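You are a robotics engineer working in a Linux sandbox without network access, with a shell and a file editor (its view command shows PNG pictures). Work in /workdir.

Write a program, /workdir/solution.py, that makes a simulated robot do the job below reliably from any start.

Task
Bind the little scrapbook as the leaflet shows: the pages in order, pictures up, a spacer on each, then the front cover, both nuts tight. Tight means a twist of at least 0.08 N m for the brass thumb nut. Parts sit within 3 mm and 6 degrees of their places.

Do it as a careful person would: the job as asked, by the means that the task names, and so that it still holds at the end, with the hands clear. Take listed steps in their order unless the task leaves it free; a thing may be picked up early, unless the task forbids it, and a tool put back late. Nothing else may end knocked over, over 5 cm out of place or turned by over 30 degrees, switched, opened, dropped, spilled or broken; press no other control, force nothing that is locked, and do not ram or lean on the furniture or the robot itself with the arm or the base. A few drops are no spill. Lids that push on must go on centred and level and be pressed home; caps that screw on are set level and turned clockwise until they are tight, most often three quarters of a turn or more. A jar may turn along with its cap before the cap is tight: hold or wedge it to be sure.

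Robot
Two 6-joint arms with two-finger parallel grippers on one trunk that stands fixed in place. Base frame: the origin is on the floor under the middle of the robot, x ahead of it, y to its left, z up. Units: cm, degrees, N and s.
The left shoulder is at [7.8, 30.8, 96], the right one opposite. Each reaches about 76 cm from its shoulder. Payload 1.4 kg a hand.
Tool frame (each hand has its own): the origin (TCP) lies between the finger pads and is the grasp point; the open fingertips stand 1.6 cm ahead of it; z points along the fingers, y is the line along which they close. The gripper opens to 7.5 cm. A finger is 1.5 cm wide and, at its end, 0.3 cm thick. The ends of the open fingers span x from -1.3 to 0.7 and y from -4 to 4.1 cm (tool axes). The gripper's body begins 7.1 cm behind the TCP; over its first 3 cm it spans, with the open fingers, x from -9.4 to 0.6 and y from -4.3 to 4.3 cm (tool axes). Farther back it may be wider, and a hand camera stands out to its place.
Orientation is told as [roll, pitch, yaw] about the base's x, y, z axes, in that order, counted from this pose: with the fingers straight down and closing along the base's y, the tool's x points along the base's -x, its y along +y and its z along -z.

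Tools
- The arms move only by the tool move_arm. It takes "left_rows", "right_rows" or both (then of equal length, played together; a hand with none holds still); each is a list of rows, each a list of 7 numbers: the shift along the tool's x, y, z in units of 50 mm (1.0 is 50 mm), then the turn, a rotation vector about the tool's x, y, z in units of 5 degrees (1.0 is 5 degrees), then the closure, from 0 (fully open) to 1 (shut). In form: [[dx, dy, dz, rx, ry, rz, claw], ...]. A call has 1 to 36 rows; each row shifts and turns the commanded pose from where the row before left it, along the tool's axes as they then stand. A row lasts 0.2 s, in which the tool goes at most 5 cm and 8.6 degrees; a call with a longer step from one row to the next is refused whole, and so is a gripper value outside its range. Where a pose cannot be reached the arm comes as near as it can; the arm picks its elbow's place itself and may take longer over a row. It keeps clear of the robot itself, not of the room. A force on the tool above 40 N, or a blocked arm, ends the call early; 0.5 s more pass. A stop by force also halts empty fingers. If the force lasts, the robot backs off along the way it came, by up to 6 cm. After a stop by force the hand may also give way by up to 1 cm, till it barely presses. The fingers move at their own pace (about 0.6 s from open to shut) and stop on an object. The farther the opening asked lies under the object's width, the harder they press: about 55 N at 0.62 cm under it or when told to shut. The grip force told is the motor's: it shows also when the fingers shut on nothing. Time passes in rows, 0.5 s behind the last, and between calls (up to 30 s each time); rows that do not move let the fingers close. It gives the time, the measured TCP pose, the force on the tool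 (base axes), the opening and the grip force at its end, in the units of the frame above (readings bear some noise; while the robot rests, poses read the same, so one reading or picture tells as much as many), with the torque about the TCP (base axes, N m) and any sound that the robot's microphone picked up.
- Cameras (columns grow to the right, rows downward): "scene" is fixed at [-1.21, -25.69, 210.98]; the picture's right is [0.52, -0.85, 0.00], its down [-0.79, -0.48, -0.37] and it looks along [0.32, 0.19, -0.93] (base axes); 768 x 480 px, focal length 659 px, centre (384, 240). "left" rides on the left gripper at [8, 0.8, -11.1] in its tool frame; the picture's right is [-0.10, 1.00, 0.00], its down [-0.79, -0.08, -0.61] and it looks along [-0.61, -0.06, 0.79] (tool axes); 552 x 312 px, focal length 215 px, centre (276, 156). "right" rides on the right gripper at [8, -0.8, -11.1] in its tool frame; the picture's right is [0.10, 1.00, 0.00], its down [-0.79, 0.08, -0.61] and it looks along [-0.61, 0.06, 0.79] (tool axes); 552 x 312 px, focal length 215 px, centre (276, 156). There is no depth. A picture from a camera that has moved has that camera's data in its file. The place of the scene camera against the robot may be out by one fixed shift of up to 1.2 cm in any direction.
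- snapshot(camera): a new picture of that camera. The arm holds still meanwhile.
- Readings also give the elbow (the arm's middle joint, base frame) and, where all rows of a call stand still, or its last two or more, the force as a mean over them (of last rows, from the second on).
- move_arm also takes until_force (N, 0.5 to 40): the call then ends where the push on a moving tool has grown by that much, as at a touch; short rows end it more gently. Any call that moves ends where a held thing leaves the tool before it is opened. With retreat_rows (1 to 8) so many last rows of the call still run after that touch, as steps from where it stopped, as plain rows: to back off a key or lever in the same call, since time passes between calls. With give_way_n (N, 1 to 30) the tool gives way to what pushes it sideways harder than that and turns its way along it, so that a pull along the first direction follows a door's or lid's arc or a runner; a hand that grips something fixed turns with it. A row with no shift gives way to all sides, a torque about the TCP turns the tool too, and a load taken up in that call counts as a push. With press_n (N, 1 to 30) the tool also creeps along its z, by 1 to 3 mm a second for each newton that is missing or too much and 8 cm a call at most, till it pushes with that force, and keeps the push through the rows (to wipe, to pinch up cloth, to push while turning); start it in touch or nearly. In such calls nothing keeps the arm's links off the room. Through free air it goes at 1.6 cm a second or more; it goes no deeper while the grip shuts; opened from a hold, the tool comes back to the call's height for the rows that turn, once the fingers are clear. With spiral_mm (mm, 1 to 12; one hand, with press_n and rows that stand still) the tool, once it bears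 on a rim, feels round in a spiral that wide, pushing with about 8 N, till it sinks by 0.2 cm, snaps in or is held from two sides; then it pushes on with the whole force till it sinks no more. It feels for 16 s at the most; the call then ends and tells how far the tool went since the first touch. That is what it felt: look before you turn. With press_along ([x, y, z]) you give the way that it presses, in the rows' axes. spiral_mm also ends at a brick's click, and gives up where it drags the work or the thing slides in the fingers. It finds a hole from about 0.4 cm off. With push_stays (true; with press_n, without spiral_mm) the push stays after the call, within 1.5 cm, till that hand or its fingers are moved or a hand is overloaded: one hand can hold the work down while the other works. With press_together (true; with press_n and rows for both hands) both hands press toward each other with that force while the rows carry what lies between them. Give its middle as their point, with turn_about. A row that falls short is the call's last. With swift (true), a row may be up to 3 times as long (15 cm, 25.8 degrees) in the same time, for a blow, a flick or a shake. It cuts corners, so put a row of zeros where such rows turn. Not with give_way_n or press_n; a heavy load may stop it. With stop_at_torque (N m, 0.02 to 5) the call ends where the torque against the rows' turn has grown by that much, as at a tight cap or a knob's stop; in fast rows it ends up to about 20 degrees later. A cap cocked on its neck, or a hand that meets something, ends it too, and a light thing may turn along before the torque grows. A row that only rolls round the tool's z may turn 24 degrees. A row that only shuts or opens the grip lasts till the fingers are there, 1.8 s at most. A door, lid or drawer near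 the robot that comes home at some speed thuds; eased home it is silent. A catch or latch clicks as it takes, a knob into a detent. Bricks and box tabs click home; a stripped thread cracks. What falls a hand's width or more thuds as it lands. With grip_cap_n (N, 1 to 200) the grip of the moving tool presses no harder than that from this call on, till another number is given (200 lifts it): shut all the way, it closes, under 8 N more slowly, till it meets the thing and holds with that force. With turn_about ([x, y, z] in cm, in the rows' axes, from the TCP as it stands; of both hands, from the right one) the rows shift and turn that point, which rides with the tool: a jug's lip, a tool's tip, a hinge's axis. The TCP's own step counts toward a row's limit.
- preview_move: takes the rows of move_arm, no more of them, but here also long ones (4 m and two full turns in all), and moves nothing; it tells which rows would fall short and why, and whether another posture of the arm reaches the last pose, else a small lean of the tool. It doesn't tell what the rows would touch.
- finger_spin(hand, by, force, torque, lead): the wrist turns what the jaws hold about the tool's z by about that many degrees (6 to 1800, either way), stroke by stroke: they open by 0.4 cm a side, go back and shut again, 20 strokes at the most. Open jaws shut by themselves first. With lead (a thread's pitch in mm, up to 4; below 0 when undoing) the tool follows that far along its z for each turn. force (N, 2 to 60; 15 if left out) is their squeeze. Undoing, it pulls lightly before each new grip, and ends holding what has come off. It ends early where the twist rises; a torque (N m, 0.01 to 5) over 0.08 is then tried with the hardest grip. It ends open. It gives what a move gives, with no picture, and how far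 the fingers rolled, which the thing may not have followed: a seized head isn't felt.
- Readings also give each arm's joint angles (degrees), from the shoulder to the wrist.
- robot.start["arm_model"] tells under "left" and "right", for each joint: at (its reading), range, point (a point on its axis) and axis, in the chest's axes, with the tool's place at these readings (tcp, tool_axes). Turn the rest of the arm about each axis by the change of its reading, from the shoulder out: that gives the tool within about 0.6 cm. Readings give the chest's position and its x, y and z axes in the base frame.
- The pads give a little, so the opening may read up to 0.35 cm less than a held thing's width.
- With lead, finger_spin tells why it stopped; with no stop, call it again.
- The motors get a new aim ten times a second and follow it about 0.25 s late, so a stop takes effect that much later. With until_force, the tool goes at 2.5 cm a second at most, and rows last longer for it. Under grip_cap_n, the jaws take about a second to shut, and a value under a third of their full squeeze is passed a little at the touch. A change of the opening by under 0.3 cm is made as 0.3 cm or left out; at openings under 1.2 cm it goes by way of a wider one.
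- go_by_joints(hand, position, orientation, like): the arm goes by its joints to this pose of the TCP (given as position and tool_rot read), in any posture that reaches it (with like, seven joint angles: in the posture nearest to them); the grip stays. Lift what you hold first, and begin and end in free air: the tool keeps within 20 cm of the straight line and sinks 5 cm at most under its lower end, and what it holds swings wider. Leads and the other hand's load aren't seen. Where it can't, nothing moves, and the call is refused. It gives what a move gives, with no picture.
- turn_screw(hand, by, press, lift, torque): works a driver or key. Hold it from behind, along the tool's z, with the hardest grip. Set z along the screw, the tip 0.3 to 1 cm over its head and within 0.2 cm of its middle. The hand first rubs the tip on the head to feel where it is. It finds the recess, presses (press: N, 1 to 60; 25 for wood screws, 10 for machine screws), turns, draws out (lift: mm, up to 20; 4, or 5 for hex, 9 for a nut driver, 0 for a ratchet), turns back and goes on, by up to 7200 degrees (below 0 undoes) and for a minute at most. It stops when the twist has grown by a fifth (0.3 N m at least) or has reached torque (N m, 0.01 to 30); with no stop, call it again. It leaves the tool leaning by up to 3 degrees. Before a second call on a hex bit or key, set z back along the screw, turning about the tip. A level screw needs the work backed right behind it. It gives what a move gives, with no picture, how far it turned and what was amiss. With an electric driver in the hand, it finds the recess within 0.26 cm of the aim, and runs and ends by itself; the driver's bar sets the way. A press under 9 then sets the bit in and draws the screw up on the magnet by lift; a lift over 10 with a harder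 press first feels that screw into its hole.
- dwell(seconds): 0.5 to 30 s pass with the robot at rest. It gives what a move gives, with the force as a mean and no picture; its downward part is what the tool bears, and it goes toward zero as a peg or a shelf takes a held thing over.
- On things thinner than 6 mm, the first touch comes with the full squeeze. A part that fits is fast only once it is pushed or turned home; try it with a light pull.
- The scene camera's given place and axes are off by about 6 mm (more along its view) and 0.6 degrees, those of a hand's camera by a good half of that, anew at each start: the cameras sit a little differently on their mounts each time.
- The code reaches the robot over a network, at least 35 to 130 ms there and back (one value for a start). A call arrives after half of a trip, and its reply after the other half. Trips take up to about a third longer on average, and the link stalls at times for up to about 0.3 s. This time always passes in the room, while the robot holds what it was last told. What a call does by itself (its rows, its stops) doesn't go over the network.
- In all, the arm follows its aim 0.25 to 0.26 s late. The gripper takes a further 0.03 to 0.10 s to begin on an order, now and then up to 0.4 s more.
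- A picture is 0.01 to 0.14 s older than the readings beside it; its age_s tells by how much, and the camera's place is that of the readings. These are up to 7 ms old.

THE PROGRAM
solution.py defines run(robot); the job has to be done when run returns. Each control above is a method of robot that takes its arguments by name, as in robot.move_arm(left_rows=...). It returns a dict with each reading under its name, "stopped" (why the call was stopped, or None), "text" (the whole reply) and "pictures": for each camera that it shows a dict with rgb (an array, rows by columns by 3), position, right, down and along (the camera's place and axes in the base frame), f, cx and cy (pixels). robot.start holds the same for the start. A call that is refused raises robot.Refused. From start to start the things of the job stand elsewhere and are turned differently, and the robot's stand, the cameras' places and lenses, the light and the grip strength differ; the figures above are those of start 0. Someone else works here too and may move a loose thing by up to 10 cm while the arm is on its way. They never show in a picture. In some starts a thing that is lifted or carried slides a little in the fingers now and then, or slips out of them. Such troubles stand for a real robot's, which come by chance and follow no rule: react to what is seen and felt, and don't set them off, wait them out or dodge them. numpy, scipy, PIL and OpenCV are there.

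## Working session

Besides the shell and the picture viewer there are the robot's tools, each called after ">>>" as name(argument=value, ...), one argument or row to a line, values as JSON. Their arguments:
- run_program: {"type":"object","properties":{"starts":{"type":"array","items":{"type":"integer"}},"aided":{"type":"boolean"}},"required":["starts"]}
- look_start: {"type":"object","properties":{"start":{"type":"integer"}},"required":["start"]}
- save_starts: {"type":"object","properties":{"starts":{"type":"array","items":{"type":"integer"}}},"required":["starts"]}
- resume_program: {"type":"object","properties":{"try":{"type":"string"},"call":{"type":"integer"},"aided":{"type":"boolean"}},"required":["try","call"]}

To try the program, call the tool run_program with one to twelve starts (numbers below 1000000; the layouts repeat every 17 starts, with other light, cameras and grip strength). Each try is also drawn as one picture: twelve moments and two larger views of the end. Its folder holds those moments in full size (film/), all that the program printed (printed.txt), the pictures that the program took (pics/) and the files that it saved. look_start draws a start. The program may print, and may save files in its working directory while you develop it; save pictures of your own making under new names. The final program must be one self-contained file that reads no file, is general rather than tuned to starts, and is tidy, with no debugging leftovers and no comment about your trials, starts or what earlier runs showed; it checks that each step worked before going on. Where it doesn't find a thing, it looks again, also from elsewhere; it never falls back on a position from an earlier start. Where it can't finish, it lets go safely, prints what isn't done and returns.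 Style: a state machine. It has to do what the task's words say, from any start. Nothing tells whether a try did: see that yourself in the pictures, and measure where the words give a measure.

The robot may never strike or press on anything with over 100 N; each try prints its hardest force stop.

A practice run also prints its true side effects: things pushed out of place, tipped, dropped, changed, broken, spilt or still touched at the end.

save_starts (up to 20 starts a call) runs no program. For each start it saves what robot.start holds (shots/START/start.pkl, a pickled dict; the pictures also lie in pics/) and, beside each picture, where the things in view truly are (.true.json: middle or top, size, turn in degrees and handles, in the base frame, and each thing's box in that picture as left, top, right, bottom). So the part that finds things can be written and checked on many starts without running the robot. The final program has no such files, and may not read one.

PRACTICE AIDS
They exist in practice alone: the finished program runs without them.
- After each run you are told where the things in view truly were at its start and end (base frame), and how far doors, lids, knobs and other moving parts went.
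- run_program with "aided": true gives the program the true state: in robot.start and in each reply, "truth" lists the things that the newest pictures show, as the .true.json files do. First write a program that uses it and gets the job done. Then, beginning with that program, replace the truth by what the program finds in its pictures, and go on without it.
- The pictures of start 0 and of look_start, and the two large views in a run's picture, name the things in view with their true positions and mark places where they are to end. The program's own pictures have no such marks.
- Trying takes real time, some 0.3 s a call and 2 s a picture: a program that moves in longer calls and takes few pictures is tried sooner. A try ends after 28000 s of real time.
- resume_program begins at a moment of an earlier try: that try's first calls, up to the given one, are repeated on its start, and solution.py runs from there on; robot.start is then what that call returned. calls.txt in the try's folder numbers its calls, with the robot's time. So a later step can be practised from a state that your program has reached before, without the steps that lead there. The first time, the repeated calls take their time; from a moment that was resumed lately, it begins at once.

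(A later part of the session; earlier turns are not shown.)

```bash
cd /workdir && cat src/h_job.py
```

```text
# ---------------------------------------------------------------- the job

ORDER = [name for colour in PAGES for name in (colour + ' page', 'spacer')] + ['front cover', 'nut', 'nut']
TABLE_SPOTS = ((47, 6), (47, -12), (38, 15), (56, 0), (38, -25))
BOARD_SPOTS = ((-3, 18), (-3, -14), (-3, -33))
FLAT_SQUEEZE, NUT_SQUEEZE, TIGHT_TWIST = 14, 40, 0.15
MOST_SETBACKS, MOST_STROKES = 12, 90


def note(*words):
    pass


class Job:
    """The state machine: each state does one step, checks it and names the next state."""

    def __init__(self, robot):
        self.robot, self.scene = robot, Scene(robot)
        self.todo, self.stack_top, self.setbacks = list(ORDER), BACK_TOP, 0
        self.part = self.arm = self.grip = self.home = self.course = self.sweep = None
        self.turned = self.strokes = self.firm_strokes = 0
        self.state = self.start

    def run(self):
        while self.state:
            note('STATE', self.state.__name__, self.part and self.part.name)
            try:
                self.state = self.state()
            except Setback as setback:
                note('SETBACK', setback)
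                self.setbacks += 1
                self.state = self.recover if self.setbacks <= MOST_SETBACKS else None

    # ---- helpers

    @property
    def post(self):
        """The foot of the post that gets the next nut, the far one first."""
        return HOLES[self.todo.count('nut') - 1]

    def park(self, arm):
        side = np.sign(arm.shoulder[1])
        arm.travel(pose(hand_turn(0, 10), (30, 37 * side, 94)), TRAVEL_HEIGHT + 3)

    def use(self, arm):
        if arm is None:
            raise Setback(f'the {self.part.name} is out of reach')
        if self.arm not in (None, arm):
            self.park(self.arm)
        self.arm = arm

    def look(self):
        """Looks with the working hand, and tells whether the part at hand is seen."""
        self.scene.look(self.arm, self.part)
        return self.part.seen

    def scan(self, spot, distance=32):
        """Looks at a spot with the nearer hand, for all that is not found yet."""
        scene = self.scene
        for arm in sorted(scene.arms, key=lambda arm: np.linalg.norm(spot - arm.shoulder)):
            tool = plan_view(scene, arm, spot, distance)
            if tool is not None:
                break
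        else:
            return
        self.use(arm)
        arm.travel(tool, TRAVEL_HEIGHT, OPEN)
        if scene.board_known:
            view = scene.look(arm)
        else:
            view = arm.photograph()
            scene.find_board(view)
        if scene.board_known:
            if not arm.fingers_found:
                scene.find_fingers(arm, view)
            for name in dict.fromkeys(part.name for part in scene.parts):
                scene.search(view, name)
        note('scan', arm.fingers_found, [part.name for part in scene.parts if not part.known])

    def hole_offsets(self):
        """Where the holes of the part at hand are, told from the feet of their posts."""
        place = self.scene.in_book(self.part)
        if self.part.shape.round:
            return place[None, :3, 3] - self.post
        holes = apply(place, HOLES)
        return holes[np.argsort(holes[:, 0])] - HOLES

    def tool_for(self, height):
        """The tool's pose that has the held part on its course over the posts, at a height."""
        return self.scene.book.pose @ raised(self.course, height) @ inv(self.part.frame.local)

    def plan_course(self):
        scene, hold, obstacles = self.scene, inv(self.part.frame.local), Obstacles(self.scene, self.part)
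        if self.part.shape.round:
            ahead = pose(turn(Z, -heading(hold @ pose(FINGERS_DOWN))))
            self.sweep = plan_sweep(scene, obstacles, self.arm, self.post, ahead @ hold, 3)
            cost, self.course = sweep_cost(self.sweep, 0), pose(turn(Z, self.sweep[0]), self.post) @ ahead
        else:
            halves = [pose(turn(Z, half)) for half in ((0, 180) if self.part.name == 'spacer' else (0,))]
            plans = [(*plan_threading(scene, obstacles, self.arm, half @ hold, self.stack_top, 0), half) for half in halves]
            cost, pitch, roll, half = min(plans, key=lambda plan: plan[0])
            self.course = over_posts(0, pitch, roll) @ half
        note('course', cost, self.course, self.sweep)
        if cost == np.inf:
            raise Setback(f'the posts are out of reach with this grip on the {self.part.name}')

    def align(self, clearance):
        """Brings the held part to a clearance over the posts. Gives its holes' miss sideways and their true clearance."""
        self.arm.approach(self.tool_for(POST_TOP + clearance))
        if not self.look():
            raise Setback(f'the {self.part.name} is not seen in the hand')
        holes = self.hole_offsets()
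        note('align', holes, self.part.match, self.arm.droop)
        return np.hypot(*holes[:, :2].T).max(), holes[:, 2].min() - POST_TOP

    def push_down(self, depth):
        """Moves the held part down by a depth, and tells where its holes have got to."""
        self.arm.shift(np.r_[0, 0, -depth, 0, 0, 0], 4)
        self.part.loosen(0.02, 2)
        self.look()
        holes = self.hole_offsets()
        note('pushed', holes, self.part.match, self.arm.reply[self.arm.name + '_contact_force'])
        return holes

    def twist(self, degrees):
        """Turns the hand clockwise about the post, pressing lightly. Tells whether the twist rose."""
        arm, axis, start = self.arm, pose(at=apply(self.scene.book.pose, self.post)), self.arm.pose
        angles = np.linspace(0, degrees, int(degrees / 7.5) + 2)[1:]
        firm = False
        try:
            arm.glide([raised(axis @ pose(turn(Z, -angle)) @ inv(axis) @ start, -0.7) for angle in angles],
                      grip=NUT_SQUEEZE, stop_at_torque=TIGHT_TWIST)
        except Stopped:
            firm = 'torque' in arm.reply['stopped']
        held = abs(arm.width - 2 * NUT_RADIUS) < 0.3
        turned = (heading(start @ inv(arm.pose)) + 90) % 360 - 90
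        self.turned += turned * held
        note('twist', turned, self.turned, arm.width, arm.reply['stopped'], arm.reply[arm.name + '_wrist_torque'][2])
        return firm and held

    def grip_for(self, side, height=0.0):
        """The tool's pose round the nut on its post."""
        return self.scene.book.pose @ pose(turn(Z, side), self.post + (self.part.frame.local[2, 3] + height) * Z) @ self.grip

    def done(self):
        self.todo.pop(0)
        self.part, self.setbacks = None, 0
        return self.choose

    # ---- states

    def start(self):
        for arm in self.scene.arms:
            arm.confirm_aim()
            self.park(arm)
        return self.survey

    def survey(self):
        for spot in TABLE_SPOTS:
            if not self.scene.board_known:
                self.scan(np.array([*spot, BOOK_HEIGHT]))
        if not self.scene.board_known:
            raise Setback('the book is not found')
        for spot in BOARD_SPOTS:
            self.scan(apply(self.scene.board.pose, (*spot, 0)))
        return self.choose

    def choose(self):
        if not self.todo:
            return self.finish
        parts = [part for part in self.scene.parts if part.name == self.todo[0] and part.known and not part.bound]
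        if not parts:
            self.setbacks += 1
            return self.survey if self.setbacks <= MOST_SETBACKS else None
        self.part = min(parts, key=lambda part: np.linalg.norm(part.frame.local[:2, 3]))
        if self.part.shape.round:
            arm, self.grip = plan_nut_grip(self.scene, self.part, self.post)
        else:
            arm, self.grip = plan_flat_grip(self.scene, self.part, self.stack_top)
        self.use(arm)
        return self.pick

    def pick(self):
        scene, arm, part = self.scene, self.arm, self.part
        opening, squeeze = (NUT_OPENING + 1, NUT_SQUEEZE) if part.shape.round else (OPEN, FLAT_SQUEEZE)
        arm.travel(arm.within_reach(raised(part.pose @ self.grip, 4)), TRAVEL_HEIGHT, opening)
        arm.confirm_aim()
        view = scene.look(arm, part)
        if not part.seen:
            note('not there', part.match)
            part.forget()
            scene.search(view, part.name)
            raise Setback(f'the {part.name} is not where it was')
        for _ in range(5):
            arm.approach(raised(part.pose @ self.grip, 1.3))
            if not self.look():
                raise Setback(f'the {part.name} is not seen')
            miss = change_between(arm.pose, raised(part.pose @ self.grip, 1.3))
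            note('hover', miss[:3], part.match, arm.droop)
            if np.linalg.norm(miss[:3]) < (0.16 if part.shape.round else 0.22):
                break
        for _ in range(3):
            arm.shift(change_between(arm.pose, part.pose @ self.grip)[2] * np.eye(6)[2], 4)
            self.look()
            miss = change_between(arm.pose, part.pose @ self.grip)
            note('down', miss[:3], part.match)
            if miss[2] > -0.15:
                break
        if not part.seen or np.linalg.norm(miss[:3]) > 0.45:
            raise Setback(f'the hand missed the {part.name}')
        arm.grip(squeeze)
        closing = np.abs(scene.board.pose[:3, :3].T @ arm.pose[:3, 1])
        part.frame.loosen(0.15 * closing + (0.02, 0.02, 0), 0 if part.shape.round else (0.5, 0.5, 2))
        self.look()
        note('shut', arm.width, arm.reply[arm.name + '_finger_force'], part.frame.local, part.match)
        if abs(arm.width - 2 * part.shape.high[0]) > 0.4:
            raise Setback(f'the fingers did not close on the {part.name}')
        self.home = arm.pose
        part.frame.hand_to(arm)
        part.level_known = False
        arm.shift(np.r_[0, 0, 2.6, 0, 0, 0], 4)
        if not self.look():
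            raise Setback(f'the {part.name} is not seen in the hand')
        note('lifted', arm.width, inv(part.frame.local) @ inv(self.grip), part.match)
        return self.carry

    def carry(self):
        self.plan_course()
        self.arm.travel(self.arm.within_reach(self.tool_for(POST_TOP + 2)), TRAVEL_HEIGHT)
        self.arm.confirm_aim()
        if self.part.shape.round:
            self.part.shape = CROWN
        if not self.look():
            raise Setback(f'the {self.part.name} is not seen in the hand')
        note('above', self.hole_offsets(), self.part.match)
        self.plan_course()
        return self.set_nut if self.part.shape.round else self.thread

    def thread(self):
        for attempt in range(14):
            miss, clearance = self.align(0.35)
            if miss > 0.08 + 0.01 * min(attempt, 6) or not 0.03 < clearance < 0.6:
                continue
            holes = self.push_down(clearance + 1.0)
            if POST_TOP - 0.5 < holes[:, 2].max() < POST_TOP - 0.1:
                holes = self.push_down(0.6)
            if holes[:, 2].max() < POST_TOP - 0.5 and np.hypot(*holes[:, :2].T).max() < 0.3:
                return self.lower
        raise Setback(f'the {self.part.name} does not go on the posts')

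    def lower(self):
        scene, arm, part = self.scene, self.arm, self.part
        gap = self.hole_offsets()[:, 2].min() - self.stack_top - 0.7
        if gap > 0.3:
            self.push_down(gap)
        arm.release(OPEN)
        half = 180 * round(heading(self.course) / 180)
        part.frame.put(scene.book, pose(turn(Z, half), (0, 0, self.stack_top)), spread((0.05, 0.05, 0.08), 1))
        arm.shift(np.r_[0, 0, 2.6, 0, 0, 0], 4)
        return self.check_seat

    def check_seat(self):
        part = self.part
        self.scene.shake_book()
        self.look()
        holes = self.hole_offsets()
        note('released', part.frame.local, part.match)
        if not part.seen or np.abs(holes - self.stack_top * Z).max() > 0.22 or tilt(part.frame.local) > 4:
            raise Setback(f'the {part.name} does not lie on the stack')
        part.frame.put(self.scene.book, pose(turn(Z, heading(part.frame.local)), (*part.frame.local[:2, 3], self.stack_top)),
                       spread(0.03, (0.3, 0.3, 0.6)))
        part.bound = True
        self.stack_top += part.shape.thickness
        return self.done()

    def set_nut(self):
        """The thread catches as soon as the nut meets the post; lifting it after that would lift the book."""
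        for attempt in range(14):
            miss, clearance = self.align(0.65)
            if (miss < 0.06 + 0.01 * min(attempt, 6) and clearance < 0.9) or (miss < 0.3 and clearance < 0.2):
                hole = self.push_down(POST_TOP + clearance - THREAD_START + 0.7)[0]
                if np.hypot(*hole[:2]) < 0.4:
                    return self.start_thread
        raise Setback('the nut does not come over its post')

    def start_thread(self):
        nut = self.part
        self.turned = self.strokes = self.firm_strokes = 0
        self.twist(self.sweep[0] - self.sweep[1])
        self.arm.release(NUT_OPENING)
        nut.frame.put(self.scene.book, pose(at=self.post + THREAD_START * Z), spread((0.02, 0.02, 0.05), (1, 1, 0)))
        nut.bound = True
        return self.reach_nut

    def reach_nut(self):
        self.arm.shift(np.r_[0, 0, 2.6, 0, 0, 0], 4)
        self.scene.shake_book()
        arm, self.grip, self.sweep = plan_strokes(self.scene, self.part, self.post)
        self.use(arm)
        note('strokes', arm.name, self.sweep, tilt(self.grip @ pose(FINGERS_DOWN)), self.part.frame.local, self.part.match)
        arm.travel(arm.within_reach(self.grip_for(self.sweep[0] - 30, 2)), POST_TOP + BOOK_HEIGHT + 3, NUT_OPENING)
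        arm.confirm_aim()
        if not self.look():
            note('off', self.part.match)
            raise Setback('the nut is not on its post')
        arm.approach(self.grip_for(self.sweep[0] - 30, 1.2))
        return self.regrip

    def regrip(self):
        arm, nut, first = self.arm, self.part, self.sweep[0]
        for attempt in range(4):
            now = heading(inv(self.scene.book.pose) @ arm.pose @ inv(self.grip))
            back = [first - 10, first - 20] * int(now > first - 20)
            sides = np.r_[back, np.linspace(min(now, first - 20), first, int(max(first - now, 20) / 7.5) + 2)[1:]]
            arm.glide([self.grip_for(side, 0.3 * min(1, (first - side) / 25)) for side in sides])
            arm.learn_droop(self.grip_for(first))
            self.look()
            miss = change_between(self.grip_for(first), arm.pose)[:3]
            note('back', miss, self.hole_offsets(), nut.match, arm.droop)
            if np.hypot(*miss[:2]) < 0.16 + 0.03 * attempt and abs(miss[2]) < 0.22:
                return self.stroke
        raise Setback('the fingers do not come round the nut')

    def stroke(self):
        arm, nut, before = self.arm, self.part, self.turned
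        firm = self.twist(self.sweep[0] - self.sweep[1])
        arm.release(NUT_OPENING)
        arm.confirm_aim(after_rows=120)
        if self.turned == before and not firm:
            raise Setback('the fingers did not hold the nut')
        self.strokes += 1
        self.firm_strokes = self.firm_strokes + 1 if firm else 0
        nut.frame.anchor = raised(nut.frame.anchor, -THREAD_PITCH * (self.turned - before) / 360 * (not firm))
        nut.frame.loosen((0, 0, 0.01), 0)
        self.scene.shake_book()
        if self.firm_strokes >= 2:
            return self.check_tight
        if self.strokes > MOST_STROKES:
            raise Setback('the nut does not come tight')
        return self.regrip

    def check_tight(self):
        self.arm.shift(np.r_[0, 0, 2.6, 0, 0, 0], 4)
        self.part.frame.loosen((0, 0, 0.1), 0)
        self.look()
        note('tight', self.hole_offsets(), self.part.match, self.turned, self.strokes)
        if not self.part.seen or self.hole_offsets()[0, 2] > self.stack_top + 0.25:
            raise Setback('the nut is firm but not down on the cover')
        return self.done()

    def finish(self):
        self.park(self.arm)

    def recover(self):
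        arm, part = self.arm, self.part
        if part and part.frame.parent is arm and arm.width > 0.8:
            arm.travel(arm.within_reach(raised(arm.pose, max(0, TRAVEL_HEIGHT - arm.pose[2, 3]))), 0)
            arm.confirm_aim()
            if self.look() and self.setbacks % 2:
                return self.carry
            arm.travel(raised(self.home, 0.3), TRAVEL_HEIGHT)
        arm.release(max(arm.opening, min(arm.width + 2, OPEN)))
        arm.travel(arm.within_reach(raised(arm.pose, max(0, TRAVEL_HEIGHT - arm.pose[2, 3]))), 0)
        arm.confirm_aim()
        if part and part.bound:
            if self.look():
                return self.reach_nut
        if part and not (part.frame.parent is self.scene.board and self.look()):
            part.forget()
        return self.choose


def run(robot):
    Job(robot).run()
```

```bash
cd /workdir && cat src/a_geom.py src/b_belief.py src/c_models.py
```

```text
"""Binds the little scrapbook: four pages with a spacer on each, the front cover, two thumb nuts.

The hand cameras find everything. Models of the things are fitted to the edges in each picture,
and one Kalman filter holds the poses of the things together with the errors of the arms' readings.
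A state machine picks, threads and screws, and checks each step in a picture before it goes on.
Units are cm and degrees; the turns inside pose changes are radians.
"""
import itertools

import cv2
import numpy as np
from scipy.linalg import block_diag
from scipy.ndimage import gaussian_filter1d
from scipy.spatial import ConvexHull
from scipy.spatial.transform import Rotation

# ---------------------------------------------------------------- geometry

X, Y, Z = np.eye(3)
FINGERS_DOWN = np.diag([-1.0, 1.0, -1.0])


def rotation(vector):
    return cv2.Rodrigues(np.asarray(vector, float))[0]


def turn(axis, degrees):
    return rotation(np.radians(degrees) * np.asarray(axis, float))


def pose(rot=np.eye(3), at=(0, 0, 0)):
    matrix = np.eye(4)
    matrix[:3, :3], matrix[:3, 3] = rot, at
    return matrix


def inv(matrix):
    return pose(matrix[:3, :3].T, -matrix[:3, :3].T @ matrix[:3, 3])


def apply(matrix, points):
    return np.asarray(points, float) @ matrix[:3, :3].T + matrix[:3, 3]


def raised(matrix, height):
    return pose(at=height * Z) @ matrix


def nudge(matrix, change):
    """The pose shifted by change[:3] and turned by change[3:] about its own origin."""
    return pose(rotation(change[3:]) @ matrix[:3, :3], matrix[:3, 3] + change[:3])


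def change_between(start, end):
    """The change that nudges start into end."""
    return np.r_[end[:3, 3] - start[:3, 3], Rotation.from_matrix(end[:3, :3] @ start[:3, :3].T).as_rotvec()]


def carried_to(lever):
    """Turns a change told at one point into the same motion told at the point + lever."""
    matrix = np.eye(6)
    matrix[:3, 3:] = np.cross(np.eye(3), lever).T
    return matrix


def heading(matrix):
    return np.degrees(np.arctan2(matrix[1, 0], matrix[0, 0]))


def tilt(matrix):
    return np.degrees(np.arccos(np.clip(matrix[2, 2], -1, 1)))


def unit(vectors):
    return vectors / np.maximum(np.linalg.norm(vectors, axis=-1, keepdims=True), 1e-9)


def spread(shift, degrees):
    """Six standard deviations of a pose, from one or three each for its place and its turn."""
    return np.r_[np.broadcast_to(shift, 3), np.radians(np.broadcast_to(degrees, 3))]


# ---------------------------------------------------------------- belief

class Belief:
    """Mean and covariance of all that is estimated, in blocks of six numbers."""

    def __init__(self):
        self.mean, self.cov = np.zeros(0), np.zeros((0, 0))

    @property
    def state(self):
        return self.mean.copy(), self.cov.copy()

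    @state.setter
    def state(self, state):
        self.mean, self.cov = (array.copy() for array in state)

    def add(self, deviations):
        self.mean = np.r_[self.mean, np.zeros(6)]
        self.cov = block_diag(self.cov, np.diag(np.square(deviations)))
        return slice(len(self.mean) - 6, len(self.mean))

    def loosen(self, slot, deviations):
        self.cov[slot, slot] += np.diag(np.square(deviations))

    def fade(self, slot, keep, deviations):
        """Keeps a share of what is known of a block and lets the rest go back to the given spread."""
        self.mean[slot] *= keep
        self.cov[slot] *= keep
        self.cov[:, slot] *= keep
        self.loosen(slot, np.sqrt(1 - keep ** 2) * deviations)

    def tell(self, index, value, deviation):
        """Takes in a measurement of one number."""
        gain = self.cov[index] / (self.cov[index, index] + deviation ** 2)
        self.mean = self.mean + gain * (value - self.mean[index])
        self.cov = self.cov - np.outer(gain, self.cov[index])


class Frame:
    """An uncertain pose, told against a parent frame or, without one, against the robot's base."""

    def __init__(self, belief, parent=None, anchor=np.eye(4), deviations=np.zeros(6)):
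        self.belief, self.parent, self.anchor = belief, parent, anchor
        self.slot = belief.add(deviations)

    @property
    def local(self):
        return nudge(self.anchor, self.belief.mean[self.slot])

    @property
    def pose(self):
        return self.parent.pose @ self.local if self.parent else self.local

    def motion(self, point):
        """How the frame moves, told at a point in base axes, as the belief's numbers change."""
        rows = self.parent.motion(point) if self.parent else np.zeros((6, len(self.belief.mean)))
        axes = self.parent.pose[:3, :3] if self.parent else np.eye(3)
        rows[:, self.slot] += carried_to(point - self.pose[:3, 3]) @ np.kron(np.eye(2), axes)
        return rows

    def put(self, parent, local, deviations):
        """Forgets where the frame was and sets it anew."""
        self.parent, self.anchor = parent, local
        self.belief.fade(self.slot, 0, deviations)

    def hand_to(self, parent):
        """Keeps the frame where it is, but lets it ride with another parent from now on."""
        here = self.pose
        mix = np.eye(len(self.belief.mean))
        mix[self.slot] = np.kron(np.eye(2), parent.pose[:3, :3].T) @ (
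            self.motion(here[:3, 3]) - parent.motion(here[:3, 3]))
        self.belief.cov = mix @ self.belief.cov @ mix.T
        self.parent, self.anchor = parent, inv(parent.pose) @ here
        self.belief.mean[self.slot] = 0

    def loosen(self, shift, degrees):
        self.belief.loosen(self.slot, spread(shift, degrees))


# ---------------------------------------------------------------- models
# A flat part has its origin under the middle between its holes, and y points to its hole end.

UNKNOWN = (np.nan,) * 3
COLOURS = dict(board=(68, 85, 71), table=(130, 110, 88), wood=(155, 127, 87), cradle=(123, 98, 68),
               cover=(110, 66, 42), white=(180, 174, 167), gold=(200, 168, 100), brass=(85, 60, 20),
               blue=(95, 122, 150), yellow=(190, 163, 78), green=(116, 145, 106), pink=(175, 120, 128),
               spacer=(108, 102, 98), finger=(36, 36, 33))
HOLES = np.array([[-1.8, 0, 0], [1.8, 0, 0]])
HOLE_RADIUS, POST_RADIUS, POST_TOP, BACK_TOP = 0.3, 0.24, 3.5, 0.4
NUT_RADIUS, NUT_HEIGHT, THREAD_START, THREAD_PITCH = 0.81, 1.0, 3.37, 0.08
BOARD = (-17.5, 12.5, -42.7, 33.3)
REST_LEVEL, BOARD_LEVEL, TABLE_LEVEL = 0.0, -1.0, -1.9
BOOK_HEIGHT = 75.4


class Solid:
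    """A convex solid, perhaps with upright holes and with rectangles printed on its level faces."""

    def __init__(self, corners, colour, holes=(), prints=(), shade=0.8):
        self.corners = np.array(corners, float)
        faces = np.unique(ConvexHull(self.corners).equations.round(7), axis=0)
        self.normals, self.offsets = faces[:, :3], -faces[:, 3]
        self.colour, self.holes, self.prints, self.shade = np.array(colour, float), holes, prints, shade

    def span(self, origin, rays):
        """Where the rays enter and leave, and by which face they enter."""
        rate = rays @ self.normals.T
        rate[rate == 0] = 1e-12
        reach = (self.offsets - self.normals @ origin) / rate
        entries = np.where(rate < 0, reach, -np.inf)
        return entries.max(1), np.where(rate > 0, reach, np.inf).min(1), entries.argmax(1)

    def cast(self, origin, rays):
        """Which rays hit, at what depth, and the colour there."""
        near, far, face = self.span(origin, rays)
        hit = np.flatnonzero((near < far) & (near > 0))
        entry, leave = (origin + depth[hit, None] * rays[hit] for depth in (near, far))
        level, stopped = np.abs(self.normals[face[hit], 2]) > 0.9, np.ones(len(hit), bool)
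        colour = np.tile(self.colour, (len(hit), 1))
        for (x0, x1, y0, y1), ink in self.prints:
            colour[level & (entry[:, 0] > x0) & (entry[:, 0] < x1) & (entry[:, 1] > y0) & (entry[:, 1] < y1)] = ink
        for middle in self.holes:
            enters, leaves = (np.hypot(*(points - middle)[:, :2].T) < HOLE_RADIUS for points in (entry, leave))
            stopped &= ~(enters & leaves)
            level &= ~enters
        colour[~level] *= self.shade
        return hit[stopped], near[hit][stopped], colour[stopped]


def block(x0, x1, y0, y1, z0, z1, colour, **more):
    return Solid(list(itertools.product((x0, x1), (y0, y1), (z0, z1))), colour, **more)


def rod(middle, radius, z0, z1, colour, **more):
    return Solid(np.vstack([ring(middle + z * Z, radius * 1.005, 24)[:, :3] for z in (z0, z1)]), colour, **more)


def line(start, end, count):
    """Edge points along a line, each with its direction."""
    start, end = np.array(start, float), np.array(end, float)
    return np.c_[start + (np.arange(count)[:, None] + 0.5) / count * (end - start),
                 np.tile(unit(end - start), (count, 1))]


def outline(x0, x1, y0, y1, z, gap=0.55):
    corners = np.array([(x0, y0, z), (x1, y0, z), (x1, y1, z), (x0, y1, z), (x0, y0, z)])
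    return np.vstack([line(a, b, int(np.ceil(np.linalg.norm(b - a) / gap))) for a, b in zip(corners, corners[1:])])


def ring(middle, radius, count):
    angle = np.linspace(0, 2 * np.pi, count, endpoint=False)
    out = np.c_[np.cos(angle), np.sin(angle), 0 * angle]
    return np.c_[middle + radius * out, np.cross(Z, out)]


def inset(rectangle, by):
    return tuple(np.add(rectangle, (by, -by, by, -by)))


class Shape:
    """Solids, the edges worth measuring on them, and upright rods whose flanks count as edges too."""

    def __init__(self, colour, solids, edges=(), rods=(), thickness=0.0, shiny=False):
        self.colour, self.solids, self.rods = np.array(colour, float), solids, rods
        self.fixed_edges, self.thickness, self.shiny = np.vstack([np.zeros((0, 6)), *edges]), thickness, shiny
        corners = np.vstack([solid.corners for solid in solids])
        self.low, self.high = corners.min(0), corners.max(0)
        self.middle, self.round = (self.low + self.high) / 2, self.high[0] < 1
        self.bounds = block(*np.c_[self.low - 0.01, self.high + 0.01].ravel(), UNKNOWN)

    def edges(self, eye):
        edges = [self.fixed_edges]
        for middle, radius, z0, z1, count in self.rods:
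            toward = (eye - middle) * (1, 1, 0)
            near = min(radius / np.linalg.norm(toward), 1)
            for side in (-1, 1):
                foot = middle + radius * (near * unit(toward) + side * np.sqrt(1 - near ** 2) * np.cross(Z, unit(toward)))
                edges.append(line(foot + z0 * Z, foot + z1 * Z, count))
        return np.vstack(edges)


def hole_rims(z):
    return [ring(middle + z * Z, HOLE_RADIUS, 10) for middle in HOLES]


def page_shape(colour):
    strip, leaf, frame = (-2.8, 2.8, -1.2, 0.9), (-2.8, 2.8, -10.3, -1.2), (-2.22, 2.22, -9.38, -2.14)
    return Shape(colour, [block(*strip, 0, 0.2, colour, holes=HOLES),
                          block(*leaf, 0, 0.5, colour, prints=[(frame, COLOURS['white']), (inset(frame, 0.2), UNKNOWN)])],
                 [outline(*strip, 0.2, 0.45), outline(*strip, 0, 0.45), outline(*leaf, 0.5), outline(*frame, 0.5), *hole_rims(0.2)], thickness=0.2)


def spacer_shape():
    strip = (-2.8, 2.8, -0.85, 0.85)
    return Shape(COLOURS['spacer'], [block(*strip, 0, 0.3, COLOURS['spacer'], holes=HOLES)],
                 [outline(*strip, 0.3, 0.35), outline(*strip, 0, 0.35), *hole_rims(0.3)], thickness=0.3)


def front_shape():
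    brown, cover, frame = COLOURS['cover'], (-2.9, 2.9, -10.5, 1.0), (-1.645, 1.645, -9.14, -2.65)
    prints = [(frame, COLOURS['gold']), (inset(frame, 0.1), brown), ((-2.9, 2.9, -1.14, -1.08), np.multiply(brown, 0.5))]
    return Shape(brown, [block(*cover, 0, 0.4, brown, holes=HOLES, prints=prints)],
                 [outline(*cover, 0.4), outline(*cover, 0), outline(*frame, 0.4), line((-2.9, -1.08, 0.4), (2.9, -1.08, 0.4), 10),
                  *hole_rims(0.4)], thickness=0.4)


def nut_shape():
    centre = np.zeros(3)
    return Shape(COLOURS['brass'], [rod(centre, NUT_RADIUS, 0.05, NUT_HEIGHT, COLOURS['brass'], shade=0.6)],
                 [ring(0.05 * Z, NUT_RADIUS, 24), ring(NUT_HEIGHT * Z, NUT_RADIUS, 24)],
                 rods=[(centre, NUT_RADIUS, 0.15, NUT_HEIGHT - 0.1, 4)], thickness=NUT_HEIGHT)


def crown_shape():
    """A nut over the book: its flank mirrors the cover, so that only the rim of its top can be relied on."""
    return Shape(COLOURS['brass'], [rod(np.zeros(3), NUT_RADIUS, 0.05, NUT_HEIGHT, COLOURS['brass'], shade=np.nan)],
                 [ring(NUT_HEIGHT * Z, NUT_RADIUS, 32)], thickness=NUT_HEIGHT)


def back_shape():
    cover, sheet = (-2.9, 2.9, -10.5, 1.0), (-2.627, 2.627, -10.238, -1.09)
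    return Shape(COLOURS['white'], [block(*cover, 0, BACK_TOP, COLOURS['cover'], prints=[(sheet, COLOURS['white'])])],
                 [outline(*cover, BACK_TOP), outline(*sheet, BACK_TOP)])


def cradle_shape():
    cradle = (-3.4, 3.4, -11.0, 1.5)
    solids, edges = [block(*cradle, BOARD_LEVEL, 0, COLOURS['cradle'])], [outline(*cradle, 0)]
    for x, y, (wide, long) in itertools.product(cradle[:2], cradle[2:], ((2.14, 0.435), (0.435, 2.14))):
        stop = (*sorted((x, x - np.sign(x) * wide)), *sorted((y, y - np.sign(y) * long)))
        solids.append(block(*stop, 0, 0.3, COLOURS['wood']))
        edges.append(outline(*stop, 0.3))
    return Shape(COLOURS['cradle'], solids, edges)


def posts_shape():
    top = POST_TOP - 0.08
    return Shape(COLOURS['brass'], [rod(foot, POST_RADIUS, BACK_TOP, top, COLOURS['brass'], shade=1) for foot in HOLES],
                 [ring(foot + top * Z, POST_RADIUS, 8) for foot in HOLES],
                 rods=[(foot, POST_RADIUS, BACK_TOP + 0.2, top - 0.1, 10) for foot in HOLES], shiny=True)


def board_shape():
    """The work board that carries the cradle, and the table round it."""
    return Shape(COLOURS['board'],
                 [block(*BOARD, TABLE_LEVEL, BOARD_LEVEL, COLOURS['wood'], prints=[(BOARD, COLOURS['board'])]),
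                  block(*inset(BOARD, -20), TABLE_LEVEL - 1, TABLE_LEVEL, COLOURS['table'])],
                 [outline(*BOARD, BOARD_LEVEL, 1.5)])


def finger_shape(side):
    """One finger, with its pad in the plane y = 0 of the tool's axes."""
    tip = np.array([(0.7, 0, 1.25), (0.25, 0, 1.68), (-0.5, 0, 1.68), (-4.4, 0, -2.4), (0.7, 0, -2.4),
                    (0.7, 0.14, 1.25), (0.7, 0.95, -2.4), (-4.4, 0.95, -2.4)]) * (1, side, 1)
    root = np.array([(0.9, -0.1, -1.6), (-3.9, -0.1, -1.6), (0.9, 1.0, -1.6), (-3.9, 1.0, -1.6),
                     (1.2, -0.1, -7), (-9.4, -0.1, -7), (1.2, 2.8, -7), (-9.4, 2.8, -7)]) * (1, side, 1)
    return Shape(COLOURS['finger'], [Solid(tip, COLOURS['finger'], shade=1), Solid(root, UNKNOWN)],
                 [line(tip[a], tip[b], count) for a, b, count in ((0, 1, 3), (1, 2, 3), (2, 3, 24), (5, 6, 20))])


def palm_shape():
    return Shape(UNKNOWN, [block(-10, 1.2, -7, 7, -10, -5.2, UNKNOWN), block(-9, 1.2, -4.5, 4.5, -22, -10, UNKNOWN)])


NUT, CROWN = nut_shape(), crown_shape()


class Body:
    """A shape that rides with a frame."""

    def __init__(self, name, shape, frame, offset=np.eye(4)):
        self.name, self.shape, self.frame, self.offset = name, shape, frame, offset

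    @property
    def pose(self):
        return self.frame.pose @ self.offset

    @property
    def middle(self):
        return apply(self.pose, self.shape.middle)
```

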